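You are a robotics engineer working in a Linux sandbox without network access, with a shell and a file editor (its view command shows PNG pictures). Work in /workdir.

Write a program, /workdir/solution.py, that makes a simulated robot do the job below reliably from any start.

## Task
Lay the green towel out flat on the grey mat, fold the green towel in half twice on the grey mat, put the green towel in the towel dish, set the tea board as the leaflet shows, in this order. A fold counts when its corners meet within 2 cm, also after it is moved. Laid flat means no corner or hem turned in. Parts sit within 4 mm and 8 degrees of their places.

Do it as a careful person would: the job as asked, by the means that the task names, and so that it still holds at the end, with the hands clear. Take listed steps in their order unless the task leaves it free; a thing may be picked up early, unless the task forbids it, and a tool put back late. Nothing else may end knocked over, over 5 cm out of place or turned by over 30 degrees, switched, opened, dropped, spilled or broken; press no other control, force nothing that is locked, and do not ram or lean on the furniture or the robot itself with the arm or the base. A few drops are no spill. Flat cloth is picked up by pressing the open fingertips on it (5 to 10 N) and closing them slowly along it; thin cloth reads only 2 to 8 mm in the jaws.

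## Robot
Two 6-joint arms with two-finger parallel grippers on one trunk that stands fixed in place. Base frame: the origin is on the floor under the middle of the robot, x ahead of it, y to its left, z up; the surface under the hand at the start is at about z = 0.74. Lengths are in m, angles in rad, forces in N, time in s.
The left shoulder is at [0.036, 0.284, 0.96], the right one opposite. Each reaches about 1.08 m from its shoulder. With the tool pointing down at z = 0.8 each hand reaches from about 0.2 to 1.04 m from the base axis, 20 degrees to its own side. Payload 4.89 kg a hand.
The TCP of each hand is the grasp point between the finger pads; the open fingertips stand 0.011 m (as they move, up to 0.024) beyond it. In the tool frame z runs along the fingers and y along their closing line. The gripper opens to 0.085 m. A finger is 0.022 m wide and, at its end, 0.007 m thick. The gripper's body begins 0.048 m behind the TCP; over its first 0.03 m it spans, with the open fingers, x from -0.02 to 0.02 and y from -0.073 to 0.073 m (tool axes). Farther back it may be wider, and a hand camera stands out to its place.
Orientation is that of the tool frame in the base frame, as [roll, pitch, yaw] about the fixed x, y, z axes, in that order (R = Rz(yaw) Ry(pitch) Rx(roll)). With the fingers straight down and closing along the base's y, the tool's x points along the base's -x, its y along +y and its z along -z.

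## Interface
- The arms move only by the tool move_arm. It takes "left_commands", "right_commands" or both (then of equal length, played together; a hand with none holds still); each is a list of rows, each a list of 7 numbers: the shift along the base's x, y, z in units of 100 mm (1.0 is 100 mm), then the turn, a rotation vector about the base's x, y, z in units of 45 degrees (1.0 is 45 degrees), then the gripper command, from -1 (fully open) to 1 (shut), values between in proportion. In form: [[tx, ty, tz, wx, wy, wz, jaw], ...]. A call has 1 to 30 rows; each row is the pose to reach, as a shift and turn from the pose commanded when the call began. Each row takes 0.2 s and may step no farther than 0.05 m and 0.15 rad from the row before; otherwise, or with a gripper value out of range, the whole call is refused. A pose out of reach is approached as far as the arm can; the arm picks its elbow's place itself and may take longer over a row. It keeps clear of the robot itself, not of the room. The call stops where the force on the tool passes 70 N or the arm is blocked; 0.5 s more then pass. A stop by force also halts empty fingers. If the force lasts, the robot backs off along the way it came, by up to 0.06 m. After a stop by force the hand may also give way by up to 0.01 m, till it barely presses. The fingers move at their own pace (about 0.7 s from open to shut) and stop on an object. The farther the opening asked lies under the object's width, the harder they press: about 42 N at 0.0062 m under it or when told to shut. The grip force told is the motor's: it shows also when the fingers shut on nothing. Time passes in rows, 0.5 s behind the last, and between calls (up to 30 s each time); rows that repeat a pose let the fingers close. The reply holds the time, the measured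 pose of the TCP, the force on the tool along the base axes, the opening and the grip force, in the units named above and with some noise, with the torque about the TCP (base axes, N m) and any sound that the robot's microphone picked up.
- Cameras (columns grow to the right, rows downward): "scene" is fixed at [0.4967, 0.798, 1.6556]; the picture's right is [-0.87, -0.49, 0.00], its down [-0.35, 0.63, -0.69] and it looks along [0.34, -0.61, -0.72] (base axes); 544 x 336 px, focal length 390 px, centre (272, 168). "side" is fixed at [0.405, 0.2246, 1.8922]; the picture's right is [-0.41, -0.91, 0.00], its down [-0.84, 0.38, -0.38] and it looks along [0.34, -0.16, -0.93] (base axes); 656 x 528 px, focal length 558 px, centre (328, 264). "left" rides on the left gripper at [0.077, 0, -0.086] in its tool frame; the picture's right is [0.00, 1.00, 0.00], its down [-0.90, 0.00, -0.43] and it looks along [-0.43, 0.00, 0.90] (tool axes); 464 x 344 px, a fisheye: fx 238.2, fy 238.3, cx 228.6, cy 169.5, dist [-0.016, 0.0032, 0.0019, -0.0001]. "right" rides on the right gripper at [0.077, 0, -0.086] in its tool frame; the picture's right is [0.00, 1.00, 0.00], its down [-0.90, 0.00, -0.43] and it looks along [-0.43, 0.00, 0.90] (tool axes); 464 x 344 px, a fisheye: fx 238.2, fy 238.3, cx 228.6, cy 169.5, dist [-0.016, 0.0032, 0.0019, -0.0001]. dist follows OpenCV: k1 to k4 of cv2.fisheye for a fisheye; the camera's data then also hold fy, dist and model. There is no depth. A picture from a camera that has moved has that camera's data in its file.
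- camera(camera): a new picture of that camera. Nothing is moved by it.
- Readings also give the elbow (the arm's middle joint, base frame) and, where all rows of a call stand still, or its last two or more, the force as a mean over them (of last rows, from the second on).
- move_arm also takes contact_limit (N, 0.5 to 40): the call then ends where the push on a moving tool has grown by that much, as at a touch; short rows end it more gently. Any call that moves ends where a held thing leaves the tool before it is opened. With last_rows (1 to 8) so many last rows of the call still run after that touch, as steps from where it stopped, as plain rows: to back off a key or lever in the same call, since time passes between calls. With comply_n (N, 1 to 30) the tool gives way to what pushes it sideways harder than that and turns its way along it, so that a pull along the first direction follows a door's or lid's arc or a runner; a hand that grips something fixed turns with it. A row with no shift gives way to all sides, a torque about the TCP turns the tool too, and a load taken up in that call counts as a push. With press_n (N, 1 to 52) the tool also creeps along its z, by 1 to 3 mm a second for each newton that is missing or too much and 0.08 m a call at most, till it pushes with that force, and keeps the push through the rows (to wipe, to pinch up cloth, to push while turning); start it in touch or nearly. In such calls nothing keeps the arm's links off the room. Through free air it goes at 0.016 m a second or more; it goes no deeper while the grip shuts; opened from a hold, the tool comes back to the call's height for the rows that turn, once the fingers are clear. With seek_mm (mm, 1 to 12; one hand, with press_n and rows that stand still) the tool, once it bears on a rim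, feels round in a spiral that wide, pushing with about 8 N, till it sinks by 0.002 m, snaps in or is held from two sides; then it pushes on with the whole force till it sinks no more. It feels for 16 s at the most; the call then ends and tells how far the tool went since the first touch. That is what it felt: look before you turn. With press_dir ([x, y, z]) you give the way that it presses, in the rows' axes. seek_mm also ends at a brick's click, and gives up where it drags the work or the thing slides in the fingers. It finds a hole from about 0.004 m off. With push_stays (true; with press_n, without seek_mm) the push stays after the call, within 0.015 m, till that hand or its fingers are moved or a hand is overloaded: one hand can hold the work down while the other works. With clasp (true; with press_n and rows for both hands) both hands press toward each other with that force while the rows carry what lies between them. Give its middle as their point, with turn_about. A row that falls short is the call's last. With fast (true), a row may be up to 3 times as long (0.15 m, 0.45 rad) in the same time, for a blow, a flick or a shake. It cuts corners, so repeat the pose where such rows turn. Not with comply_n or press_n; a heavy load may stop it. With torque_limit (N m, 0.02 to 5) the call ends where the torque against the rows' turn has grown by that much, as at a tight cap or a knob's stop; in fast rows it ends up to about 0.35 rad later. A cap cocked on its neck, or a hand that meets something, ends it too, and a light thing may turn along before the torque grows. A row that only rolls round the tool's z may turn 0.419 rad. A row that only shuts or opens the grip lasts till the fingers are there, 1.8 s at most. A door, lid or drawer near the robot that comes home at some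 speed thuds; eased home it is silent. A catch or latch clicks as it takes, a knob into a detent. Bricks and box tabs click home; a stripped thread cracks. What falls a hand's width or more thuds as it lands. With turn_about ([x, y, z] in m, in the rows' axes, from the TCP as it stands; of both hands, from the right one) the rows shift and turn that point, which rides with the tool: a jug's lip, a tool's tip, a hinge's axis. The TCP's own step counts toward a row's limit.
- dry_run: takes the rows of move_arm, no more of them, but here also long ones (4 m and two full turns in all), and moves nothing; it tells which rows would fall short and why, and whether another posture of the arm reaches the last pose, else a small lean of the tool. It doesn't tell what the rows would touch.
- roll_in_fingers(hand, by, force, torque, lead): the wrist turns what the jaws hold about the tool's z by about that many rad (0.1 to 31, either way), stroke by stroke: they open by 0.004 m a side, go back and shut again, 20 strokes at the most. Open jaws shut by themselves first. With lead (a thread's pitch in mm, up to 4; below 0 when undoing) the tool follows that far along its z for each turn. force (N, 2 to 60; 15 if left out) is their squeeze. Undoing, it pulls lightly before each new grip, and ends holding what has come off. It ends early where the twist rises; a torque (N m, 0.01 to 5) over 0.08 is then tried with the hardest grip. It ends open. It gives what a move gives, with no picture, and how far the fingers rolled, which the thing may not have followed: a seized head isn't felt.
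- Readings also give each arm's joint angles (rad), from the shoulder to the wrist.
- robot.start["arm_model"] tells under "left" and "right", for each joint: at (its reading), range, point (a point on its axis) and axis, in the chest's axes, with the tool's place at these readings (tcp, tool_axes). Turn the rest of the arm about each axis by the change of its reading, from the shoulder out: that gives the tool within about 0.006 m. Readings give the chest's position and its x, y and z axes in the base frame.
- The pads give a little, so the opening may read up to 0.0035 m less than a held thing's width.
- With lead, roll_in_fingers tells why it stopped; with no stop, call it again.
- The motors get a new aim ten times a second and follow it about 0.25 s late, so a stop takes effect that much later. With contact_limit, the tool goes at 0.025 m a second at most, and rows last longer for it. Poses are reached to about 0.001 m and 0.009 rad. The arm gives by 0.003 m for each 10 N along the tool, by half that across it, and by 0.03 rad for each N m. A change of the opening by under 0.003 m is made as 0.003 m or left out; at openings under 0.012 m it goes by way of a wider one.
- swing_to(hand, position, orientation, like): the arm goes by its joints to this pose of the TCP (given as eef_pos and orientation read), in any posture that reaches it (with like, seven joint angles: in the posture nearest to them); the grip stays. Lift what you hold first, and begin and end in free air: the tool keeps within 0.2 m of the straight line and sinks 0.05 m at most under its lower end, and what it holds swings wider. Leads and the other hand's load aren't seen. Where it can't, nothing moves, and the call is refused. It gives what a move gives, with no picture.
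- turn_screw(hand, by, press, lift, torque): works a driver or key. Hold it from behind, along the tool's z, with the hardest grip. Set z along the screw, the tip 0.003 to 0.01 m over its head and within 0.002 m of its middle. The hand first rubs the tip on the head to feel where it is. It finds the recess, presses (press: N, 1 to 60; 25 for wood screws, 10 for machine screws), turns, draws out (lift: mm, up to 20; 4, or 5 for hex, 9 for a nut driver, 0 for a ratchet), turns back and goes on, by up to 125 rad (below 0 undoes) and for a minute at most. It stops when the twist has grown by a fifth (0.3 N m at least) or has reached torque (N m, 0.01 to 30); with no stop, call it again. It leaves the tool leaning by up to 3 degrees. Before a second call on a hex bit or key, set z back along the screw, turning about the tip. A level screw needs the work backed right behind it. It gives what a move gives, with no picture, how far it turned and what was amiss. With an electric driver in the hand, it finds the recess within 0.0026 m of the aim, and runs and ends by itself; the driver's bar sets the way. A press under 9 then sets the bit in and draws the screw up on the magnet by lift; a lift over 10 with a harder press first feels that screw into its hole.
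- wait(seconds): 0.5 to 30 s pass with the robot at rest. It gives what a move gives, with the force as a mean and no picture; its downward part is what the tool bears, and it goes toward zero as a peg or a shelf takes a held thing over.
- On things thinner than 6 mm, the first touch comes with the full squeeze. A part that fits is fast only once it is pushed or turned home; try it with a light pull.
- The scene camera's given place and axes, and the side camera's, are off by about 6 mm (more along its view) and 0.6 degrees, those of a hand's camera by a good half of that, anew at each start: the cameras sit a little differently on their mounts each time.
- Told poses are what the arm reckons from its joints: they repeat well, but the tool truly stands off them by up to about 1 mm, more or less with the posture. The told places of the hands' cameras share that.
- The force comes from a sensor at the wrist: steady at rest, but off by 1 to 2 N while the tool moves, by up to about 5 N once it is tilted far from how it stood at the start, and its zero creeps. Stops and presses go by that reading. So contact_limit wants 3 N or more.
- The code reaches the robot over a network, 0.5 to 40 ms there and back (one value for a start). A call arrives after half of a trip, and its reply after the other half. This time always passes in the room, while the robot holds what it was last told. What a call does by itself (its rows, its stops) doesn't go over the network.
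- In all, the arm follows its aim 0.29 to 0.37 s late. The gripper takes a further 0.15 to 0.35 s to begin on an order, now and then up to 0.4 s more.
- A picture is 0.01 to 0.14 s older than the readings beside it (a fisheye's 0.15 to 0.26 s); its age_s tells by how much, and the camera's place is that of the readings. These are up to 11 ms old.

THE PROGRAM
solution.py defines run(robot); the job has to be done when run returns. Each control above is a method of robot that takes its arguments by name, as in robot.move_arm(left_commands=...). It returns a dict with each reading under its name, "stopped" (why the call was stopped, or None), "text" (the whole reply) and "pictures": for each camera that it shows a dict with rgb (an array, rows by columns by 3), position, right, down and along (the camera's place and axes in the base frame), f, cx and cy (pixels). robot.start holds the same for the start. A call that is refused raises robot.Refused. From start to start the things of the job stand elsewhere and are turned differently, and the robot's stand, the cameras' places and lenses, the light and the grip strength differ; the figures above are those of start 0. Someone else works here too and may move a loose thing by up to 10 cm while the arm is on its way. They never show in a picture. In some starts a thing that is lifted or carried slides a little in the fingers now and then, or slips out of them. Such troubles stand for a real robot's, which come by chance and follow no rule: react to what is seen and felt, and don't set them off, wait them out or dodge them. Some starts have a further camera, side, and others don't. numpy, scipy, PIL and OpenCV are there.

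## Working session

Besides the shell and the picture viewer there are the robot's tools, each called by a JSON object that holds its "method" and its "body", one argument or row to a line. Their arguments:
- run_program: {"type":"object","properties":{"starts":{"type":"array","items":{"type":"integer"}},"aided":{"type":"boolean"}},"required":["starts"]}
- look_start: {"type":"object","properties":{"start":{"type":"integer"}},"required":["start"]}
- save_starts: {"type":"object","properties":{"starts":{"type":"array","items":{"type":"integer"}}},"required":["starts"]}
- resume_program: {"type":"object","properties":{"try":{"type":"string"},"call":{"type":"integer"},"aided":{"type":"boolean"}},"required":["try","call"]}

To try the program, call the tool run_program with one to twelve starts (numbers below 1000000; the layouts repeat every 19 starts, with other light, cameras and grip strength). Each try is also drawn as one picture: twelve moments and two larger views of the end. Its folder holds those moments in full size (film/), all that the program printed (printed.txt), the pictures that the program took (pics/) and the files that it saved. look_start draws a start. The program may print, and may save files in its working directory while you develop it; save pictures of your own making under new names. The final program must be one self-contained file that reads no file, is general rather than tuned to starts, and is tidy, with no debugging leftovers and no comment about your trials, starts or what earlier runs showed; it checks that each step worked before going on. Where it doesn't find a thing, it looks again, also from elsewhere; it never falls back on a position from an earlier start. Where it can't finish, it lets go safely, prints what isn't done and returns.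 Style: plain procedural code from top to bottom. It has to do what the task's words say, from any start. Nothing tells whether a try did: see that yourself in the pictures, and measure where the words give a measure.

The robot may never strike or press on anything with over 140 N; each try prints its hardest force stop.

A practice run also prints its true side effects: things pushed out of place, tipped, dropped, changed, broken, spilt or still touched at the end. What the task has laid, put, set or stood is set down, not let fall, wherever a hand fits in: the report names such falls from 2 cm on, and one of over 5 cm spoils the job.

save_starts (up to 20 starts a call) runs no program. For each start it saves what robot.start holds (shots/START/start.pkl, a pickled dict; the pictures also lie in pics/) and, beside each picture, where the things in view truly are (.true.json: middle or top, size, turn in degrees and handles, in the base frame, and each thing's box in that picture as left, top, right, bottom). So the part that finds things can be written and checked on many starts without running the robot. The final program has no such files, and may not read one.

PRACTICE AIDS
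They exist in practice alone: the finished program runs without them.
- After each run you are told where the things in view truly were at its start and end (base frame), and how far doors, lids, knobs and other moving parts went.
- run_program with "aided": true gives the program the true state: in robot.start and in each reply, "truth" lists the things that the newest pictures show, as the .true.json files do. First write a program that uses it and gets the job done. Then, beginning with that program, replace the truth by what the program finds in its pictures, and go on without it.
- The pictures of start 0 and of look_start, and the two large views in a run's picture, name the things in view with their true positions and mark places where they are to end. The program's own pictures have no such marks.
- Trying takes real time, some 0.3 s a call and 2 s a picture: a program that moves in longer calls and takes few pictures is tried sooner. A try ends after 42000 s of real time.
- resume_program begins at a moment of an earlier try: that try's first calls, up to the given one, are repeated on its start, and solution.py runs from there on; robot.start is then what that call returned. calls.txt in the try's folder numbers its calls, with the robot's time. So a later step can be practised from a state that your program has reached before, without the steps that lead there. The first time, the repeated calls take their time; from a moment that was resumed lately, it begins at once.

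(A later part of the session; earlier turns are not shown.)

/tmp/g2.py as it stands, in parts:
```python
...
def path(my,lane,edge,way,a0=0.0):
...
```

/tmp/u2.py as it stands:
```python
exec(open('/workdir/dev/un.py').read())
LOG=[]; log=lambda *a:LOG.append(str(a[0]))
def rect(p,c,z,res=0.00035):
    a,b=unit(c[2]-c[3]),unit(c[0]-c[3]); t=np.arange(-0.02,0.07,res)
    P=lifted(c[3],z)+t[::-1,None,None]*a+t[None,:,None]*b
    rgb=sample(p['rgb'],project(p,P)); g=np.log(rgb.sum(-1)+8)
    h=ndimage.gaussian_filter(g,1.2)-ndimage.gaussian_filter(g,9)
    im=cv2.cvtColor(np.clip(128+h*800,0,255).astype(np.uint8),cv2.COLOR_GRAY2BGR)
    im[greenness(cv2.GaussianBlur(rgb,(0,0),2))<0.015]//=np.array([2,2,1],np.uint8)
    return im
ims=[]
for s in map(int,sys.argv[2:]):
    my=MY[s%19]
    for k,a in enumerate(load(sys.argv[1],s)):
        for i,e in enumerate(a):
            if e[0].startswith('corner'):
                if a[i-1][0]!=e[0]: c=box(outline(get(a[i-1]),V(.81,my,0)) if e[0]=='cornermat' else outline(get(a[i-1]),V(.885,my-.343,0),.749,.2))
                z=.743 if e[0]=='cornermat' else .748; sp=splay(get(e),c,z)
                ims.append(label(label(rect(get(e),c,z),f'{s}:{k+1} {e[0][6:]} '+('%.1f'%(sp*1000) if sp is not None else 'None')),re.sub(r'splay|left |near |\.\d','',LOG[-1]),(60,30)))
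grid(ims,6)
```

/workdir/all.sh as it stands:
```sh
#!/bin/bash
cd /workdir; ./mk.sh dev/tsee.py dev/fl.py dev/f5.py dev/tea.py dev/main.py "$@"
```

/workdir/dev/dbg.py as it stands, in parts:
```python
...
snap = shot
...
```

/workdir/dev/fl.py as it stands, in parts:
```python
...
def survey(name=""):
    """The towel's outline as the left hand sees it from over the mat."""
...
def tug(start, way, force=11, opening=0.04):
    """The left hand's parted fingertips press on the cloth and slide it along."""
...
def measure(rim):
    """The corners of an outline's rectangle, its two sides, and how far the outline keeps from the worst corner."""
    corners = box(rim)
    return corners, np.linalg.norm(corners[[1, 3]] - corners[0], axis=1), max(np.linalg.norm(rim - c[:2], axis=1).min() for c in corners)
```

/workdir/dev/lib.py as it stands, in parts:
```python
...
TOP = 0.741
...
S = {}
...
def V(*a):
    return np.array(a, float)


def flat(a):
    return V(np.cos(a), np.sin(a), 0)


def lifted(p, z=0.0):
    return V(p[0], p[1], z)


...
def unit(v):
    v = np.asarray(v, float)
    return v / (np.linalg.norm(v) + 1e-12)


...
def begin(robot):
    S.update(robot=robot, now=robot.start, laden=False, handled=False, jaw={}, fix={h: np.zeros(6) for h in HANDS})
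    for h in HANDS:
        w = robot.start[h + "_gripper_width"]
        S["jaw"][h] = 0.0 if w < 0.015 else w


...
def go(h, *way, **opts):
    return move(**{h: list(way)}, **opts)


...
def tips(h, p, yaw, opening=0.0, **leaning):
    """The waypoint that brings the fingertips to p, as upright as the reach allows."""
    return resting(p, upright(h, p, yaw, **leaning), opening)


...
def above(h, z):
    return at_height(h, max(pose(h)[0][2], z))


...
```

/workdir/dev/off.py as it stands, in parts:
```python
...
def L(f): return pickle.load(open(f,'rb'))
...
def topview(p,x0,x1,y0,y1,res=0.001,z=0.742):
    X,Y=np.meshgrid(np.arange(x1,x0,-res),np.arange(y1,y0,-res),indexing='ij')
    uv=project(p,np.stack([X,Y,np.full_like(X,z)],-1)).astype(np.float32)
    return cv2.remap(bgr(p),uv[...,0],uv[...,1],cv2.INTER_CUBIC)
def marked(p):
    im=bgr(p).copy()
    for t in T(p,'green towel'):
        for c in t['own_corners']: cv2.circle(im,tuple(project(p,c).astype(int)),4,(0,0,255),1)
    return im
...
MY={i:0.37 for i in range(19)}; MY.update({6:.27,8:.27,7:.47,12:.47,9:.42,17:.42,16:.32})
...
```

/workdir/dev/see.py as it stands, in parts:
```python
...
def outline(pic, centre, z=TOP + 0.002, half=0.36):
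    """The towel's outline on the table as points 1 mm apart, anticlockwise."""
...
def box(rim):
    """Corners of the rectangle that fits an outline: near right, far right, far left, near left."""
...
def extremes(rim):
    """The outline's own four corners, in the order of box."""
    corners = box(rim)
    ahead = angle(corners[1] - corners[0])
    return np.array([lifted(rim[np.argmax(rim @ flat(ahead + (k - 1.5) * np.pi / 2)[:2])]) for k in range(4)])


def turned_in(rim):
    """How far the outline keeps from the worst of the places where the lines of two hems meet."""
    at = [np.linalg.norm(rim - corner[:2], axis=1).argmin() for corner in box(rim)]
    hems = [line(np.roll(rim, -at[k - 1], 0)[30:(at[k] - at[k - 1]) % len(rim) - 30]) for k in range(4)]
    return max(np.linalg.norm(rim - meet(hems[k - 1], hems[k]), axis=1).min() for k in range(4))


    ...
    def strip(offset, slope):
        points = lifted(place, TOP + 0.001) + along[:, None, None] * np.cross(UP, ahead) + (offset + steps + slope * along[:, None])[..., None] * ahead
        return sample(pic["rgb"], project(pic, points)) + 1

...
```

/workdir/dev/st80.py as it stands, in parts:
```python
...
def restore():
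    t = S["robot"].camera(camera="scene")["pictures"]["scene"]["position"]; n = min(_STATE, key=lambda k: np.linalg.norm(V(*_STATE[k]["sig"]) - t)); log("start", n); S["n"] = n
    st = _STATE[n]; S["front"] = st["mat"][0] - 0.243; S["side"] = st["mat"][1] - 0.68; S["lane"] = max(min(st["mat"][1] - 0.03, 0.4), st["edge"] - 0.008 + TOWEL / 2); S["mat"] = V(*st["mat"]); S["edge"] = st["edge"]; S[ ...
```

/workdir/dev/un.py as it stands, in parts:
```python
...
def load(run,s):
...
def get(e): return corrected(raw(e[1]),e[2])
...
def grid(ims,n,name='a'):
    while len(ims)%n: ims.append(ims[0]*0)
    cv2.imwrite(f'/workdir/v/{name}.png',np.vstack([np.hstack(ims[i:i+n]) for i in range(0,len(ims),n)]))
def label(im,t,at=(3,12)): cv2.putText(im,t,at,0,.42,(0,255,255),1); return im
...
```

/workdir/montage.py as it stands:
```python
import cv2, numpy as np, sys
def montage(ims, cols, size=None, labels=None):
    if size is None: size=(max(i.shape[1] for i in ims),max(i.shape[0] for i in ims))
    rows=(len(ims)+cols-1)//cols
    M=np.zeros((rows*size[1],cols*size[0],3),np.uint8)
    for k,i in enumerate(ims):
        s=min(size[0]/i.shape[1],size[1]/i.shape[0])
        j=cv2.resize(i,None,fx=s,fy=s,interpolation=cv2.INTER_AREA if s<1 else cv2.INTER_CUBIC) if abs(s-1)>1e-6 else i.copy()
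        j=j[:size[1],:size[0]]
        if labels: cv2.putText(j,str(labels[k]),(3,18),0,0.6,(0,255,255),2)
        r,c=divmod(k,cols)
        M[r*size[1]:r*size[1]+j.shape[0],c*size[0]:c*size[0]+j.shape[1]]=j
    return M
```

```bash
cd /workdir; cat dev/off.py; cat runs/082_start133/log.txt | cut -c1-260; rm -f v/a.png; python3 /tmp/u2.py 080 133 134 136 138 139 142 143 144; ls v/a.png
```

```text
import sys, pickle, glob, json
sys.path.insert(0,'/workdir'); sys.path.insert(0,'/workdir/dev')
from lib import *
from montage import montage
class FR: pass
def load_start(i):
    r=FR(); r.start=pickle.load(open(f'/workdir/shots/{i}/start.pkl','rb')); begin(r); return r.start
def tri(obs):
    A=np.zeros((3,3)); b=np.zeros(3)
    for pic,uv in obs:
        d=rays(pic,uv); M=np.eye(3)-np.outer(d,d); A+=M; b+=M@pic['position']
    return np.linalg.solve(A,b)
def L(f): return pickle.load(open(f,'rb'))
def bgr(p): return np.ascontiguousarray(p['rgb'][...,::-1])
def T(p,name): return [t for t in (p.get('truth') or []) if t['name']==name]
def topview(p,x0,x1,y0,y1,res=0.001,z=0.742):
    X,Y=np.meshgrid(np.arange(x1,x0,-res),np.arange(y1,y0,-res),indexing='ij')
    uv=project(p,np.stack([X,Y,np.full_like(X,z)],-1)).astype(np.float32)
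    return cv2.remap(bgr(p),uv[...,0],uv[...,1],cv2.INTER_CUBIC)
def marked(p):
    im=bgr(p).copy()
    for t in T(p,'green towel'):
        for c in t['own_corners']: cv2.circle(im,tuple(project(p,c).astype(int)),4,(0,0,255),1)
    return im
def top(p,my,res=0.001):
    q=dict(p); q['rgb']=marked(p)[...,::-1]
    return topview(q,0.56,1.08,my-0.26,my+0.26,res)
MY={i:0.37 for i in range(19)}; MY.update({6:.27,8:.27,7:.47,12:.47,9:.42,17:.42,16:.32})
log=lambda *a:print(*a)
exec(open('/workdir/dev/see.py').read())
def show(p,my,res=0.0014,half=0.28,z=0.742,cx=0.81):
    """top view (x up, y left) with outline, vertices (yellow) and true corners (red)"""
    im=topview(p,cx-half,cx+half,my-half,my+half,res,z)
    px=lambda q:(int(round((my+half-q[1])/res)),int(round((cx+half-q[0])/res)))
    try:
        rim=outline(p,(cx,my),z)
        for v in vertices(rim):
            cv2.circle(im,px(v['p']),2,(0,255,255),-1); cv2.putText(im,'%d'%np.degrees(v['angle']),px(v['p']+[.005,-.005,0]),0,0.35,(0,255,255),1)
        cv2.putText(im,'%.3f'%(cv2.contourArea(rim.astype(np.float32))/0.09),(3,im.shape[0]-6),0,0.5,(255,255,255),1)
    except Exception as e: print(e)
    for t in T(p,'green towel'):
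        for c in t['own_corners']: cv2.circle(im,px(c),4,(0,0,255) if c[2]<0.752 else (255,0,255),1)
    return im
def crop(p,size=300):
    im=marked(p); t=T(p,'green towel')
    if t:
        uv=project(p,np.array(t[0]['own_corners'])); c=(uv.min(0)+uv.max(0))/2; h=max(60,(uv.max(0)-uv.min(0)).max()*0.7); k=size/2/h
        im=cv2.warpAffine(im,np.array([[k,0,size/2-c[0]*k],[0,k,size/2-c[1]*k]]),(size,size),flags=cv2.INTER_CUBIC)
    return im
def K(run,s,name): return [L(f) for f in sorted(glob.glob(f'/workdir/runs/{run}_start{s}/k*{name}.pkl'))]
start 133
   towel two open 0.25 own [[0.625, 0.33, 0.742], [0.622, 0.314, 0.748], [0.622, 0.336, 0.745], [0.621, 0.333, 0.744]] top 0.764 spread 0.022 k1
pressed t=375.1 wall=1045  | l [0.6406, 0.2975, 0.7698] F[-1.8, 0.6, 3.9] w=0.0 | r [0.5398, -0.0499, 0.9614] F[0.7, 0.6, -0.6] w=0.0243
   towel tugged open 0.25 own [[0.625, 0.33, 0.742], [0.623, 0.322, 0.748], [0.622, 0.337, 0.745], [0.621, 0.333, 0.744]] top 0.764 spread 0.015 k2
pressed t=381.9 wall=1068  | l [0.6404, 0.3027, 0.7696] F[-1.3, 0.6, 4.0] w=0.0 | r [0.5398, -0.0499, 0.9614] F[1.9, 0.6, 0.0] w=0.0243
   towel tugged open 0.26 own [[0.625, 0.33, 0.742], [0.624, 0.329, 0.749], [0.624, 0.341, 0.745], [0.621, 0.334, 0.744]] top 0.765 spread 0.013 k3
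pressed t=388.9 wall=1088  | l [0.6401, 0.2377, 0.7698] F[-0.9, 0.4, 3.3] w=0.0 | r [0.5399, -0.0499, 0.9614] F[1.0, 0.2, -0.4] w=0.0243
   towel tugged open 0.27 own [[0.625, 0.331, 0.742], [0.616, 0.312, 0.748], [0.617, 0.33, 0.745], [0.619, 0.33, 0.743]] top 0.763 spread 0.022 k4
pressed t=396.6 wall=1113  | l [0.6602, 0.2977, 0.7672] F[-1.9, 0.5, 6.5] w=0.04 | r [0.5398, -0.0499, 0.9615] F[0.8, 0.3, -0.3] w=0.0243
   towel tugged open 0.27 own [[0.625, 0.331, 0.742], [0.616, 0.319, 0.748], [0.618, 0.336, 0.746], [0.619, 0.33, 0.744]] top 0.761 spread 0.017 k5
pressed t=403.4 wall=1134  | l [0.6597, 0.3031, 0.7671] F[-2.8, 0.8, 7.6] w=0.04 | r [0.5398, -0.0499, 0.9615] F[0.7, 0.2, -0.1] w=0.0243
   towel tugged open 0.27 own [[0.625, 0.331, 0.742], [0.618, 0.327, 0.748], [0.619, 0.342, 0.744], [0.62, 0.331, 0.743]] top 0.763 spread 0.016 k6
pressed t=410.5 wall=1157  | l [0.6603, 0.2373, 0.7673] F[-2.3, 0.5, 7.5] w=0.04 | r [0.5398, -0.0499, 0.9615] F[0.9, 0.5, -0.3] w=0.0243
   towel tugged open 0.26 own [[0.625, 0.331, 0.742], [0.614, 0.311, 0.749], [0.616, 0.336, 0.745], [0.619, 0.331, 0.743]] top 0.762 spread 0.025 k7
pressed t=418.1 wall=1180  | l [0.6402, 0.2974, 0.7698] F[-0.9, 0.2, 3.3] w=0.0 | r [0.5399, -0.0502, 0.9611] F[0.1, 1.0, 0.4] w=0.0243
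   towel tugged open 0.27 own [[0.625, 0.33, 0.742], [0.616, 0.328, 0.748], [0.618, 0.345, 0.744], [0.62, 0.334, 0.743]] top 0.761 spread 0.018 k8
pressed t=425.5 wall=1201  | l [0.6448, 0.3124, 0.7698] F[-1.2, 0.0, 4.4] w=0.0 | r [0.5399, -0.0502, 0.9611] F[0.8, 0.6, 0.4] w=0.0243
   towel tugged open 0.27 own [[0.625, 0.33, 0.742], [0.609, 0.328, 0.746], [0.612, 0.345, 0.744], [0.62, 0.334, 0.743]] top 0.762 spread 0.020 k9
v/a.png
```

View /workdir/v/a.png

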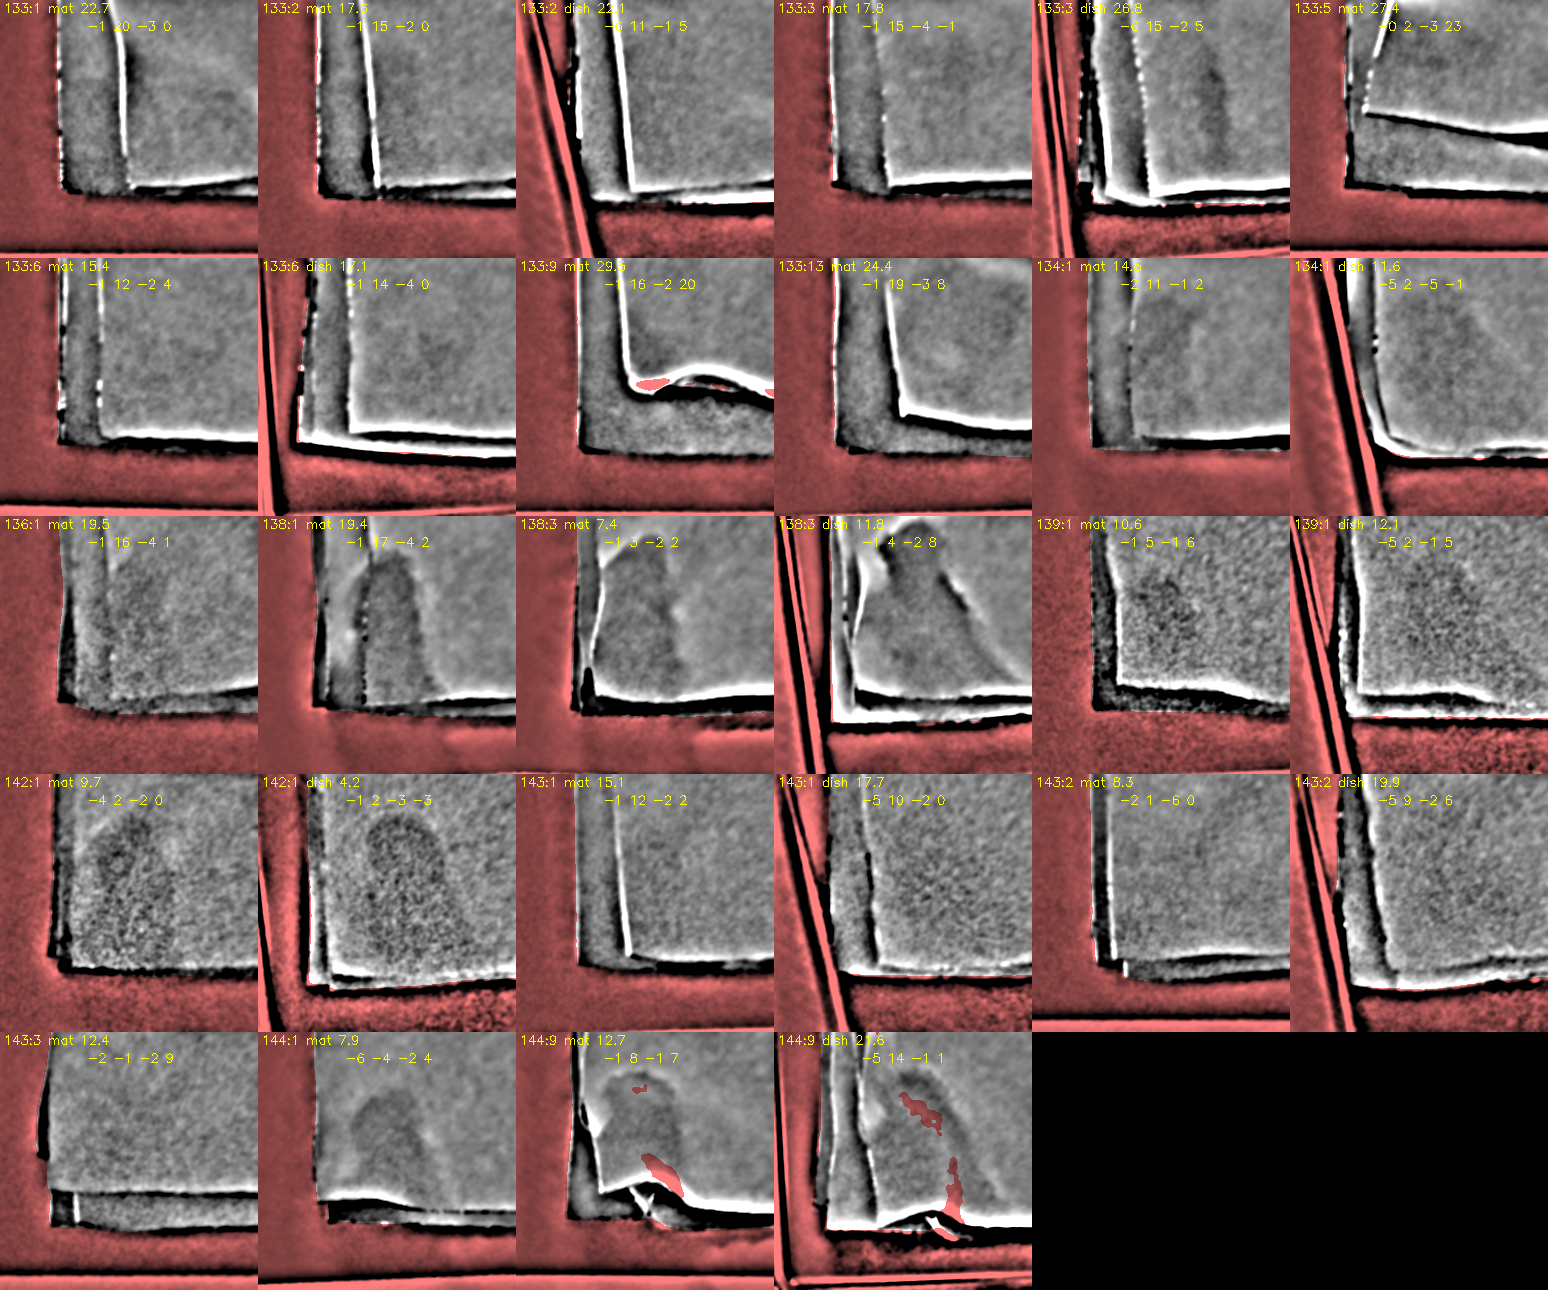

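```bash
cd /workdir && cat > /tmp/why.py <<'E'
import sys,glob,re
short={'corner of the towel is turned':'TUCK','loose corners':'splay','does not lie flat':'notflat','spread out':'nospread','could be caught':'nocatch','towel fell':'fell','one layer':'thin','corners of the folded':'outline','both free':'both','free corner could':'noapex','not found or':'lost','hang out':'nodiag','bared':'nobare',"folded towel's middle":'pinch2',"towel's middle":'pinch1','folded towel could not':'carrypinch','inside the dish':'dish','slipped':'slip','reach':'reach','not lie on the mat':'offmat'}
for run in sys.argv[1:]:
  for d in sorted(glob.glob(f'/workdir/runs/{run}_start*')):
    out=[]
    for l in open(d+'/printed.txt'):
        if l.startswith('put_towel_away'): out.append(next((v for k,v in short.items() if k in l),l[27:60].strip()))
        elif 'lies folded' in l: out.append('OK')
    print(d.split('/')[-1],*out)
E
python3 /tmp/why.py 075 076 077 078 079 080; cat /tmp/u1.py /tmp/u3.py; cat dev/state2.py; cat dev/sm.py; cat dev/att.py
```

```text
075_start76 nobare notflat nobare nobare nobare nobare
075_start77 fell
075_start78 OK
075_start79 OK
075_start80 pinch1 notflat
075_start81
075_start82 OK
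075_start83 nobare outline notflat nobare outline an arm fell short
075_start85 offmat lost lost lost lost lost
075_start86 OK
075_start88 an arm fell short
075_start92 outline outline outline notflat nospread outline
076_start7
077_start7
078_start102 OK
078_start103
078_start104 OK
078_start106 OK
078_start107 outline OK
078_start108 nospread OK
078_start109 OK
078_start110 OK
078_start111 OK
078_start112 OK
078_start113 OK
078_start99 OK
079_start114 splay splay notflat fell outline notflat nospread splay
079_start115 OK
079_start116 OK
079_start117 notflat OK
079_start118 dish splay dish OK
079_start119 OK
079_start120 OK
079_start122 OK
079_start126 OK
079_start128 splay nospread splay outline both nocatch splay splay
079_start130 dish OK
079_start131 outline OK
080_start133 splay splay splay notflat splay splay outline thin splay notflat TUCK notflat splay nospread TUCK TUCK
080_start134 OK
080_start135 outline notflat splay fell lost lost lost lost lost lost lost lost lost lost lost lost
080_start136 splay TUCK TUCK nocatch TUCK nocatch TUCK TUCK TUCK nocatch nocatch nocatch nocatch TUCK nocatch nocatch
080_start137 TUCK TUCK TUCK TUCK nospread splay splay splay outline notflat splay notflat TUCK TUCK dish TUCK
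080_start138 splay nocatch OK
080_start139 OK
080_start140 nospread thin OK
080_start141 thin nospread nocatch thin fell lost lost lost lost lost lost lost lost lost lost lost
080_start142 OK
080_start143 splay splay outline notflat TUCK TUCK nocatch TUCK nospread TUCK TUCK TUCK TUCK TUCK TUCK TUCK
080_start144 carrypinch notflat TUCK notflat TUCK thin TUCK both splay TUCK nospread TUCK notflat notflat nocatch nospread
exec(open('/workdir/dev/un.py').read())
ims=[]
for s in map(int,sys.argv[2:]):
    my=MY[s%19]
    for k,a in enumerate(load(sys.argv[1],s)):
        best=None
        for e in a:
            if e[0]=='survey':
                rim=outline(get(e),V(.81,my,0))
                if rim is not None and rim[:,0].max()>.91 and cv2.contourArea(rim.astype(np.float32))>.065: best=e,rim
        if best:
            e,rim=best; c=box(rim); bl=max(np.linalg.norm(rim-q[:2],axis=1).min() for q in c)
            try: ti=turned_in(rim)
            except Exception: ti=0
            ims.append(label(label(tile(e,my,195),f'{s}:{k+1}'),'%s b%.0f t%.0f'%((np.linalg.norm(c[[1,3]]-c[0],axis=1)*1000).round().astype(int),bl*1000,ti*1000),(25,100)))
grid(ims,8)
exec(open('/workdir/dev/un.py').read())
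ims=[]; n=int(sys.argv[2])
for sa in sys.argv[3:]:
    s,k=map(int,sa.split(':')[:2]); my=MY[s%19]; a=load(sys.argv[1],s)[k-1]
    h=[e for e in a if e[0]=='hang']; sel=[e for e in a if e[0]!='hang' or h.index(e)%3==1]
    sel=sel[-n:] if sa.count(':')<2 else sel[:n]
    row=[label(tile(e,my,1560//n),f'{s}:{k} '+os.path.basename(e[1])[:-4]) for e in sel]
    ims+=row+[row[0]*0]*(n-len(row))
grid(ims,n)
"""state2.py RUN STARTS... : prints code that restores the calibration of these unaided tries"""
exec(open('/workdir/dev/un.py').read())
out={}
for s in map(int,sys.argv[2:]):
    d=f'/workdir/runs/{sys.argv[1]}_start{s}'; my=MY[s%19]
    P=[raw(f) for f in sorted(glob.glob(d+'/pics/0[0-9][0-9]_*.png')) if '/000_' not in f][:8]
    l,m,y=calibrate(P[:5],V(.81,my,0),0.0,.05); r=calibrate(P[5:],m,y,.002)[0]; b=find_board(P[-1],m+[-.1,-.3,TOP])
    out[s]=dict(left=l.round(5).tolist(),right=r.round(5).tolist(),mat=m.round(4).tolist(),edge=round(float(max(m[1]-.195,b[0][1]+abs(V(np.sin(b[1]),np.cos(b[1])))@BOARD/2+.03)),4),sig=json.load(open(d+'/pics/000_scene.json'))['position'])
print('_STATE =',out)
print('''def restore():
    t = S["robot"].camera(camera="scene")["pictures"]["scene"]["position"]; n = min(_STATE, key=lambda k: np.linalg.norm(V(*_STATE[k]["sig"]) - t)); log("start", n); S["n"] = n
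    st = _STATE[n]; S["front"] = st["mat"][0] - 0.243; S["side"] = st["mat"][1] - 0.68; S["lane"] = max(min(st["mat"][1] - 0.03, 0.4), st["edge"] - 0.008 + TOWEL / 2); S["mat"] = V(*st["mat"]); S["edge"] = st["edge"]; S["fix"] = {h: V(*st[h]) for h in HANDS}
''')
"""sm.py RUN : one line a stage for each start"""
import sys,glob,re,ast,numpy as np
for d in sorted(glob.glob(f'/workdir/runs/{sys.argv[1]}_start*'),key=lambda d:int(d.split('start')[1])):
    out=[]; n=0
    for l in open(d+'/log.txt'):
        m=re.match(r'\s+towel (\w+) open (\S+) own (\[.*\]\]) top (\S+)',l)
        if m:
            o=np.array(ast.literal_eval(m[3])); D=np.sort(np.linalg.norm(o[:,None]-o,axis=-1)[np.triu_indices(4,1)])
            if m[1]=='walk': n+=1; last=m[2]; first=m[2] if n==1 else first
            if m[1]=='one': out.append('one %d'%(D[1]*1000))
            if m[1] in ('two','dish','carried','hung','final'): out.append('%s %d'%(m[1],D[-1]*1000))
        if l.startswith('FLAT'): out.append('walks %d open %s %s'%(n,last,l[5:].strip().replace('0.','.')))
        if l.startswith('TROUBLE'): out.append(l.strip()[:70]+'\n   '); n=0
        if l.startswith('FOLDED'): out.append(re.sub(r'0\.0?|\[|\]|blunt ','',l[7:l.rindex('[')]).strip())
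        if l.startswith('RESULT') and n: out.append(re.sub(r"[{}' ]|0\.00","",l[8:].strip()))
    print(d.split('start')[1],'|'.join(out))
"""att.py RUN START:ATTEMPT ... -- names : one row per attempt, last picture of each name (name^ = first)"""
exec(open('/workdir/dev/off.py').read())
import re
def attempts(run,s):
    out=[[]]; prev=False
    for l in open(f'/workdir/runs/{run}_start{s}/log.txt'):
        m=re.search(r' k(\d+)$',l)
        if m: out[-1].append(int(m[1]))
        if l.startswith('TROUBLE') and out[-1]: out.append([])
    fs={int(re.search(r'/k(\d+)_',f)[1]):f for f in glob.glob(f'/workdir/runs/{run}_start{s}/k*.pkl')}
    return [[fs[k] for k in a] for a in out]
if __name__=='__main__':
    run=sys.argv[1]; i=sys.argv.index('--'); rows=[]; W=int(min(300,1560/(len(sys.argv)-i-1)))
    for sa in sys.argv[2:i]:
        s,a=map(int,sa.split(':')); fs=attempts(run,s)[a-1]; row=[]; my=MY[s%19]
        for n in sys.argv[i+1:]:
            c=[f for f in fs if f.endswith('_'+n.rstrip('^')+'.pkl')]
            if not c: row.append(np.zeros((W,W,3),np.uint8)); continue
            p=L(c[0 if n[-1]=='^' else -1]); q=dict(p); q['rgb']=marked(p)[...,::-1]; n=n.rstrip('^')
            if n in('triangle','spread','walk','one','staggered','two'): im=topview(q,.52,1.0,my-.27,my+.21,.0016)
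            elif n=='dish': im=topview(q,.745,1.025,my-.483,my-.203,.0009,.752)
            elif n in('hang','missed'): im=crop(p)
            else: im=marked(p)[:,60:404]
            row.append(cv2.resize(np.clip(255*(im/255.)**.75,0,255).astype(np.uint8),(W,W),interpolation=cv2.INTER_AREA))
        r=np.hstack(row); cv2.putText(r,sa,(3,15),0,.5,(0,255,255),1); rows.append(r)
    cv2.imwrite('/workdir/v/a.png',np.vstack(rows))
```

```bash
cd /workdir && cat > /tmp/u4.py <<'E'
exec(open('/workdir/dev/un.py').read())
ims=[]
for sa in sys.argv[2:]:
    s,k=map(int,sa.split(':')); my=MY[s%19]; a=load(sys.argv[1],s)[k-1]; best=None
    for e in a:
        if e[0]=='survey':
            rim=outline(get(e),V(.81,my,0))
            if rim is not None and rim[:,0].max()>.91 and cv2.contourArea(rim.astype(np.float32))>.065: best=e,rim
    e,rim=best; c=box(rim); p=get(e)
    for j,q in enumerate(c):
        im=topview(p,q[0]-.04,q[0]+.04,q[1]-.04,q[1]+.04,.00042)[:190,:190]
        ims.append(label(np.clip(255*(im/255.)**.7,0,255).astype(np.uint8),f'{sa} c{j} b%.0f'%(1000*np.linalg.norm(rim-q[:2],axis=1).min())))
grid(ims,8)
E
rm -f v/a.png; python3 /tmp/u4.py 080 137:1 137:2 137:3 137:4 136:2 136:3 136:5 143:5 143:6 144:3 144:5 134:1
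```

```text
(no output)
```

View /workdir/v/a.png

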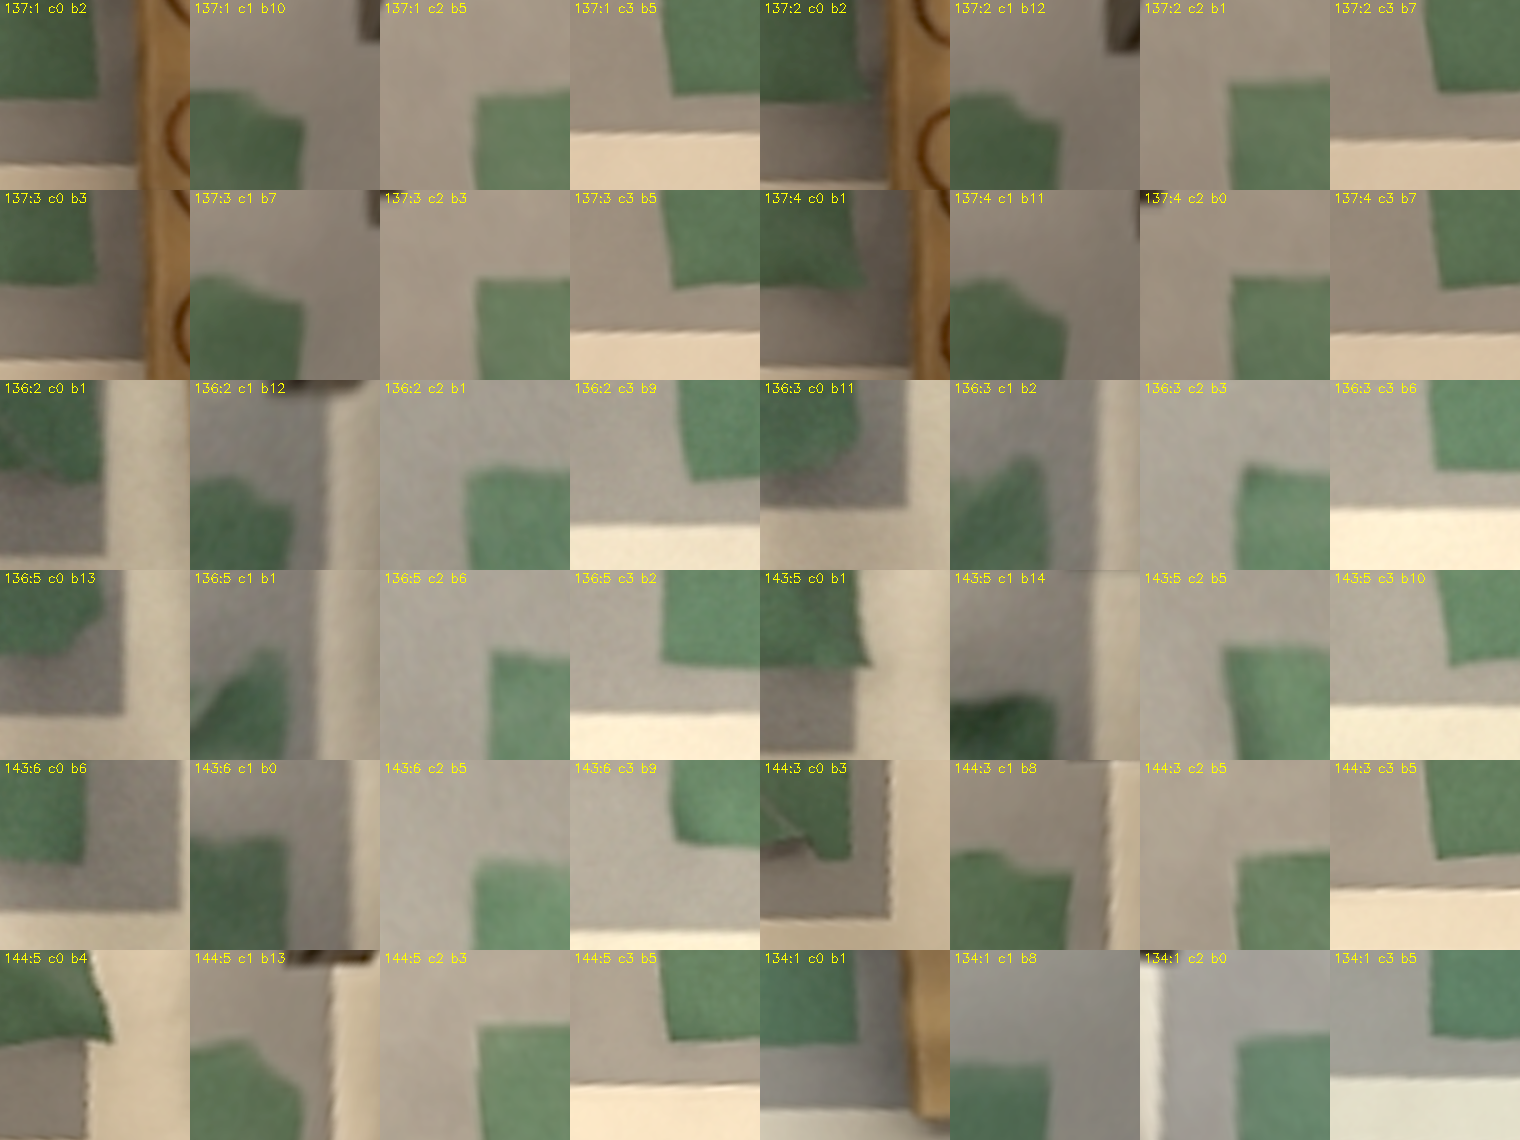

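```bash
cd /workdir && cat > dev/e31.py <<'E'


def closeup(c, out, name):
    place = c - 0.03 * out
    go("left", above("left", 0.86), tips("left", lifted(c, TOP + 0.06) + [-0.04, 0.0, 0], 0.0, 0.085, least=0.15), hold=3)
    snap("left", name)
    go("left", above("left", 0.86), tips("left", lifted(c, TOP + 0.04) + [-0.0, -0.03, 0], -1.5, 0.085), hold=3)
    snap("left", name)


def report(name):
    rim = survey(name)
    corners, sides, blunt = measure(rim)
    k = np.linalg.norm(S["own"][:, :2] - corners[1][:2], axis=1).argmin()
    print(name, sides.round(3), "blunt %.4f turned %.4f" % (blunt, turned_in(rim)), "box", corners[1].round(3), "true", S["own"][k])
    return rim, corners


def run(robot):
    begin(robot); restore()
    rim, corners = report("walk")
    out = unit(corners[1] - corners[3])
    closeup(corners[1], out, "close")
    for _ in range(2):
        tug(extremes(rim)[1] - 0.016 * out, 0.012 * out, 4, 0.0)
        rim, corners = report("walk")
        closeup(corners[1], out, "close")
E
./all.sh dev/st80.py dev/e31.py
```

```text
(no output)
```

{"method": "resume_program", "body": {
  "try": "080_start137",
  "call": 105,
  "aided": true
}}

```text
start 137: the program ran to its end; ended at 261 s after 27 calls; force stops 0; side effects: none; picture: runs/083_start137/film.png
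truly, at the start (base frame, m): green towel middle [0.939, -0.208, 0.761], its own corners [[0.978, -0.146, 0.741], [1.016, -0.274, 0.741], [0.872, -0.194, 0.767], [0.874, -0.117, 0.741]], 26% lying open; grey mat top [0.81, 0.37, 0.741], turned -90.0 degrees; towel dish top [0.885, 0.027, 0.744], turned -90.0 degrees; tea board middle [0.676, 0.118, 0.751], turned -179.0 degrees; clay teapot middle [0.705, -0.164, 0.766], turned -89.0 degrees; tea strainer middle [0.696, -0.267, 0.759], turned -53.0 degrees; teapot lid middle [0.778, -0.276, 0.756], turned -174.0 degrees; tasting cup middle [0.666, -0.066, 0.757], turned -114.0 degrees; tasting cup middle [0.618, -0.192, 0.757], turned -73.0 degrees; tasting cup middle [0.617, -0.295, 0.757], turned -126.0 degrees; leaflet middle [0.57, -0.447, 0.873], turned 0.0 degrees; brown sugar jar middle [0.605, -0.605, 0.807], turned 0.0 degrees
truly, at the end (base frame, m): green towel middle [0.781, 0.36, 0.742], its own corners [[0.93, 0.524, 0.742], [0.616, 0.506, 0.746], [0.63, 0.197, 0.744], [0.928, 0.224, 0.742]], 99% lying open; grey mat top [0.81, 0.37, 0.741], turned -90.0 degrees; towel dish top [0.885, 0.027, 0.744], turned -90.0 degrees; tea board middle [0.676, 0.118, 0.751], turned -179.0 degrees; clay teapot middle [0.705, -0.164, 0.766], turned -89.0 degrees; tea strainer middle [0.696, -0.267, 0.759], turned -53.0 degrees; teapot lid middle [0.778, -0.276, 0.756], turned -174.0 degrees; tasting cup middle [0.666, -0.066, 0.757], turned -114.0 degrees; tasting cup middle [0.618, -0.192, 0.757], turned -73.0 degrees; tasting cup middle [0.617, -0.295, 0.757], turned -126.0 degrees; towel dish middle [0.885, 0.027, 0.75], turned -90.0 degrees; leaflet middle [1.196, -0.021, 0.873], turned -92.0 degrees;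 leaflet middle [0.57, -0.447, 0.873], turned 0.0 degrees
walk [0.312 0.308] blunt 0.0094 turned 0.0140 box [0.942 0.214 0.   ] true [0.925 0.223 0.742]
walk [0.313 0.309] blunt 0.0104 turned 0.0152 box [0.943 0.214 0.   ] true [0.927 0.225 0.742]
walk [0.313 0.31 ] blunt 0.0099 turned 0.0146 box [0.943 0.212 0.   ] true [0.928 0.224 0.742]
```

```bash
cd /workdir && cat > /tmp/v.py <<'E'
exec(open('/workdir/dev/un.py').read())
ims=[]
for f in sorted(glob.glob(f'/workdir/runs/{sys.argv[1]}*/k*{sys.argv[2]}.pkl')):
    p=L(f); im=marked(p); ims.append(label(np.clip(255*(im/255.)**.7,0,255).astype(np.uint8),os.path.basename(f)[:-4]))
grid(ims,int(sys.argv[3]))
E
rm -f v/a.png; python3 /tmp/v.py 083 close 2
```

```text
(no output)
```

View /workdir/v/a.png

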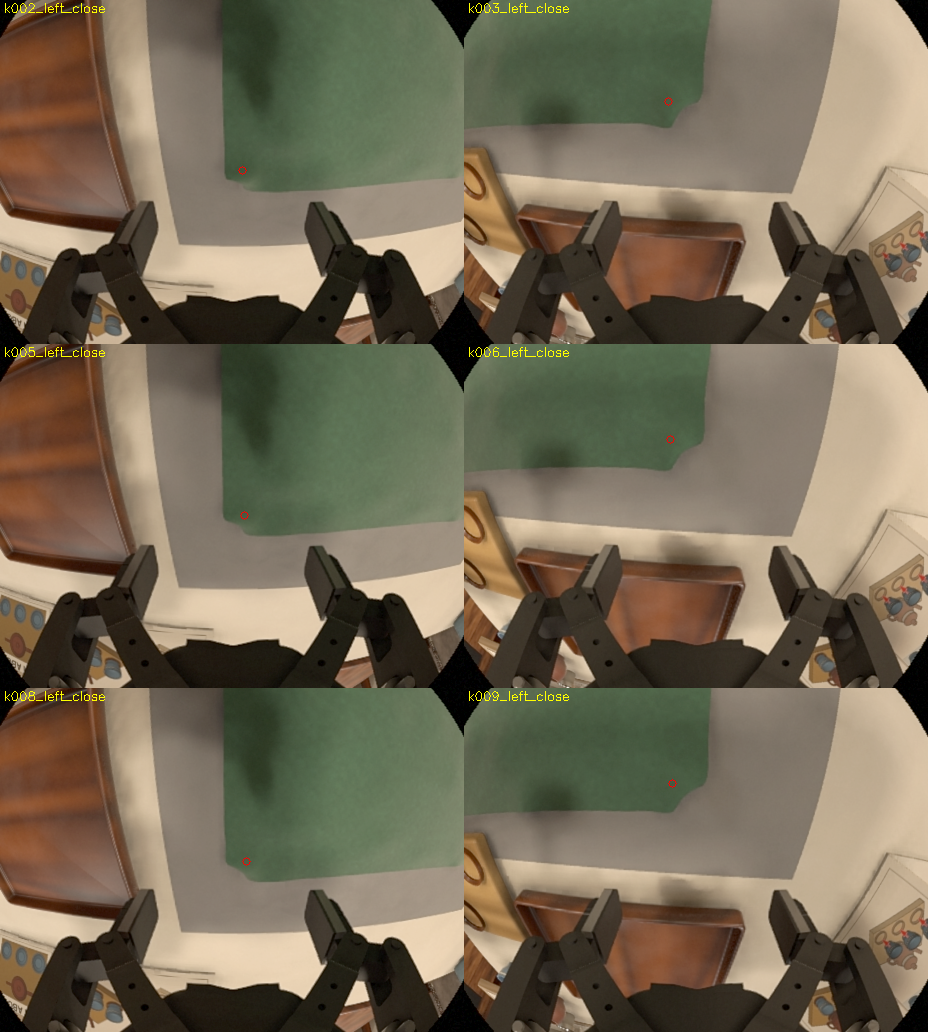

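```bash
cd /workdir && cat > /tmp/u5.py <<'E'
exec(open('/workdir/dev/un.py').read())
ims=[]; N=10
for sa in sys.argv[2:]:
    s,k=map(int,sa.split(':')); my=MY[s%19]; a=load(sys.argv[1],s)[k-1]; row=[]
    for i,e in enumerate([e for e in a if e[0]=='survey']):
        p=get(e); rim=outline(p,V(.81,my,0))
        q=extremes(rim)[1] if i else lifted(rim[np.argmax(rim@flat(-.21)[:2])])
        im=topview(p,q[0]-.06,q[0]+.03,q[1]-.03,q[1]+.06,.00058)[:155,:155]
        row.append(label(np.clip(255*(im/255.)**.7,0,255).astype(np.uint8),f'{sa} %.3f %.3f'%(q[0],q[1]-my)))
    ims+=(row+[row[0]*0]*N)[:N]
grid(ims,N)
E
rm -f v/a.png; python3 /tmp/u5.py 080 137:1 137:2 137:3 137:4 137:6 136:2 144:3 144:5
```

```text
(no output)
```

View /workdir/v/a.png

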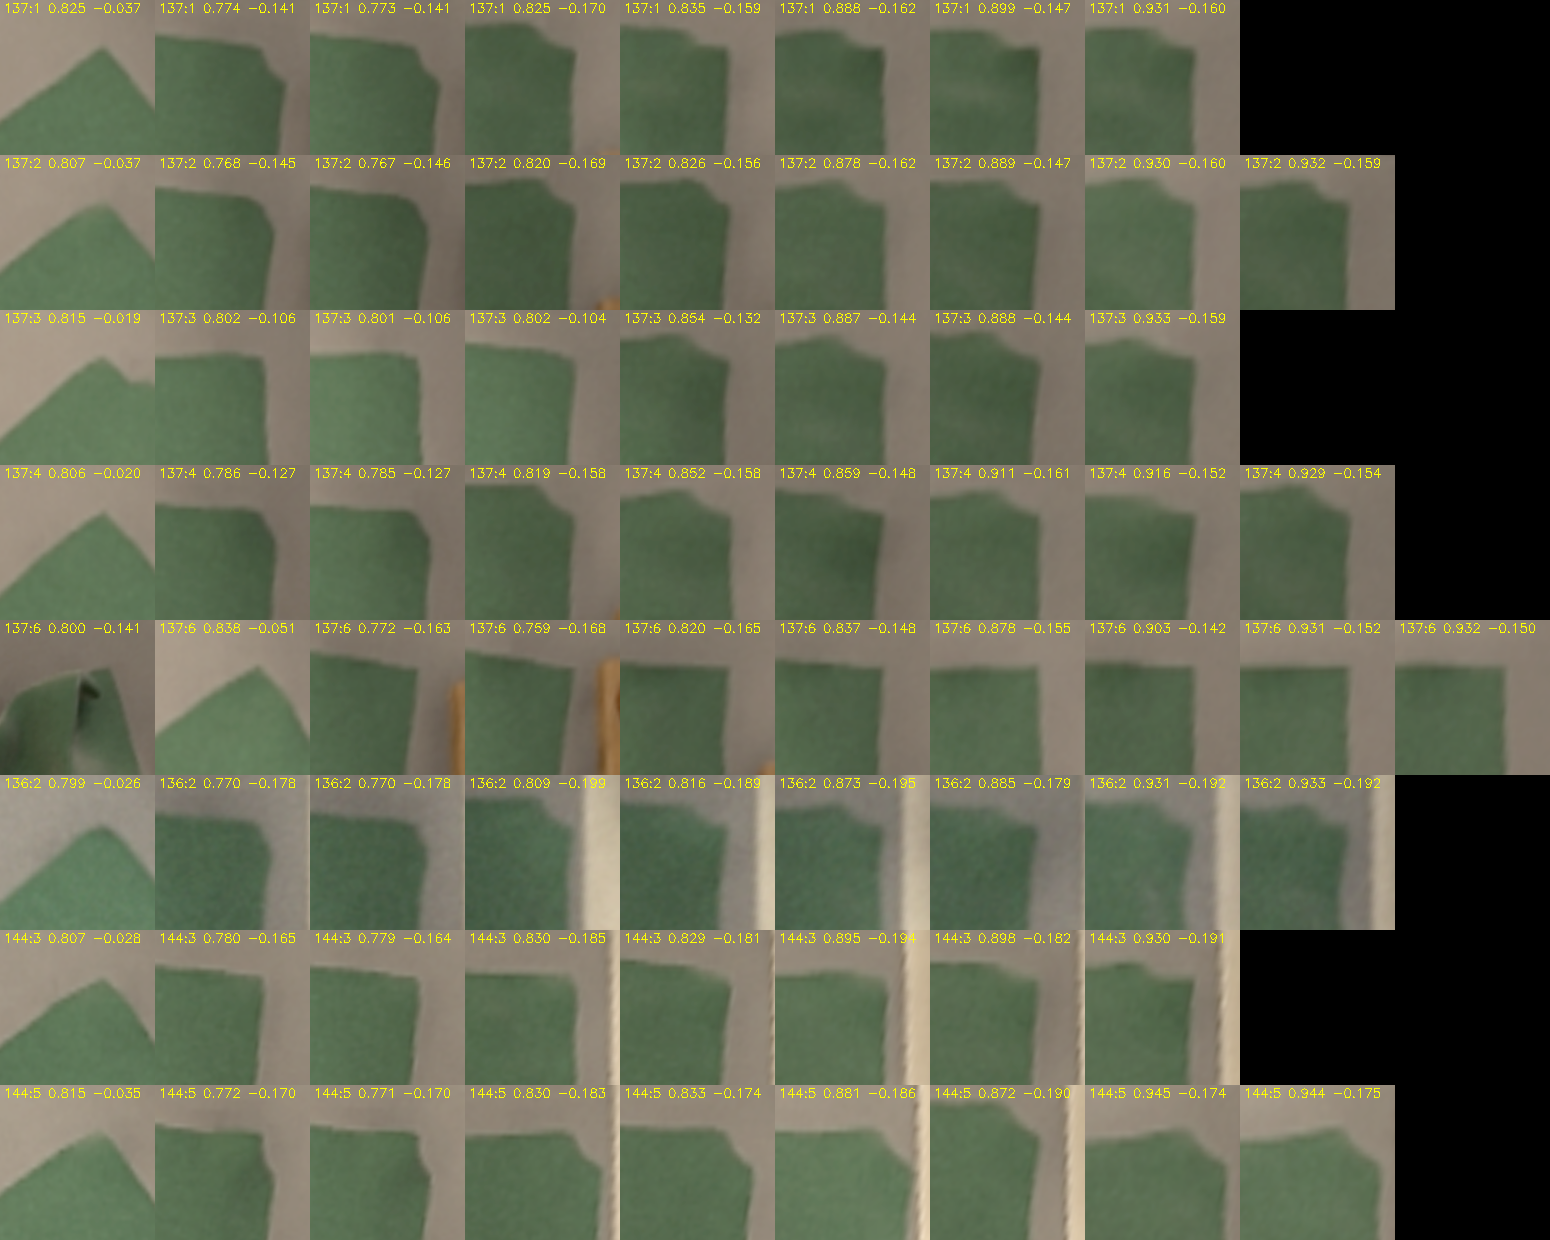

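```bash
cd /workdir; python3 - <<'E'
s=open('dev/e31.py').read()
s=s[:s.index('def run')]+'''def run(robot):
    begin(robot); restore()
    rim, corners = report("walk")
    out = unit(corners[1] - corners[3])
    edge = lifted(rim[np.linalg.norm(rim - corners[1][:2], axis=1).argmin()])
    edge = corners[1] + out * ((edge - corners[1]) @ out)
    tug(edge - 0.008 * out, -0.025 * out, 4, 0.0)
    rim, _ = report("walk")
    closeup(corners[1], out, "close")
    tug(edge - 0.029 * out, 0.025 * out, 4, 0.0)
    rim, _ = report("walk")
    closeup(corners[1], out, "close")
'''
open('dev/e31.py','w').write(s)
E
./all.sh dev/st80.py dev/e31.py
```

```text
(no output)
```

{"method": "resume_program", "body": {
  "try": "080_start137",
  "call": 105,
  "aided": true
}}

```text
start 137: the program ran to its end; ended at 253 s after 23 calls; force stops 0; side effects: none; picture: runs/084_start137/film.png
truly, at the start (base frame, m): green towel middle [0.939, -0.208, 0.761], its own corners [[0.978, -0.146, 0.741], [1.016, -0.274, 0.741], [0.872, -0.194, 0.767], [0.874, -0.117, 0.741]], 26% lying open; grey mat top [0.81, 0.37, 0.741], turned -90.0 degrees; towel dish top [0.885, 0.027, 0.744], turned -90.0 degrees; tea board middle [0.676, 0.118, 0.751], turned -179.0 degrees; clay teapot middle [0.705, -0.164, 0.766], turned -89.0 degrees; tea strainer middle [0.696, -0.267, 0.759], turned -53.0 degrees; teapot lid middle [0.778, -0.276, 0.756], turned -174.0 degrees; tasting cup middle [0.666, -0.066, 0.757], turned -114.0 degrees; tasting cup middle [0.618, -0.192, 0.757], turned -73.0 degrees; tasting cup middle [0.617, -0.295, 0.757], turned -126.0 degrees; leaflet middle [0.57, -0.447, 0.873], turned 0.0 degrees; brown sugar jar middle [0.605, -0.605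, 0.807], turned 0.0 degrees
truly, at the end (base frame, m): green towel middle [0.78, 0.361, 0.742], its own corners [[0.93, 0.524, 0.742], [0.616, 0.506, 0.746], [0.628, 0.201, 0.744], [0.94, 0.209, 0.742]], 100% lying open; grey mat top [0.81, 0.37, 0.741], turned -90.0 degrees; towel dish top [0.885, 0.027, 0.744], turned -90.0 degrees; tea board middle [0.676, 0.118, 0.751], turned -179.0 degrees; clay teapot middle [0.705, -0.164, 0.766], turned -89.0 degrees; tea strainer middle [0.696, -0.267, 0.759], turned -53.0 degrees; teapot lid middle [0.778, -0.276, 0.756], turned -174.0 degrees; tasting cup middle [0.666, -0.066, 0.757], turned -114.0 degrees; tasting cup middle [0.618, -0.192, 0.757], turned -73.0 degrees; tasting cup middle [0.617, -0.295, 0.757], turned -126.0 degrees; towel dish middle [0.885, 0.027, 0.75], turned -90.0 degrees; leaflet middle [1.196, -0.021, 0.873], turned -92.0 degrees; leaflet middle [0.57, -0.447, 0.873], turned 0.0 degrees
walk [0.312 0.308] blunt 0.0097 turned 0.0140 box [0.942 0.214 0.   ] true [0.925 0.223 0.742]
walk [0.311 0.307] blunt 0.0227 turned 0.0212 box [0.941 0.214 0.   ] true [0.925 0.225 0.742]
walk [0.313 0.308] blunt 0.0050 turned 0.0076 box [0.942 0.214 0.   ] true [0.94  0.209 0.742]
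```

```bash
cd /workdir && rm -f v/a.png; python3 /tmp/v.py 084 close 2
```

```text
(no output)
```

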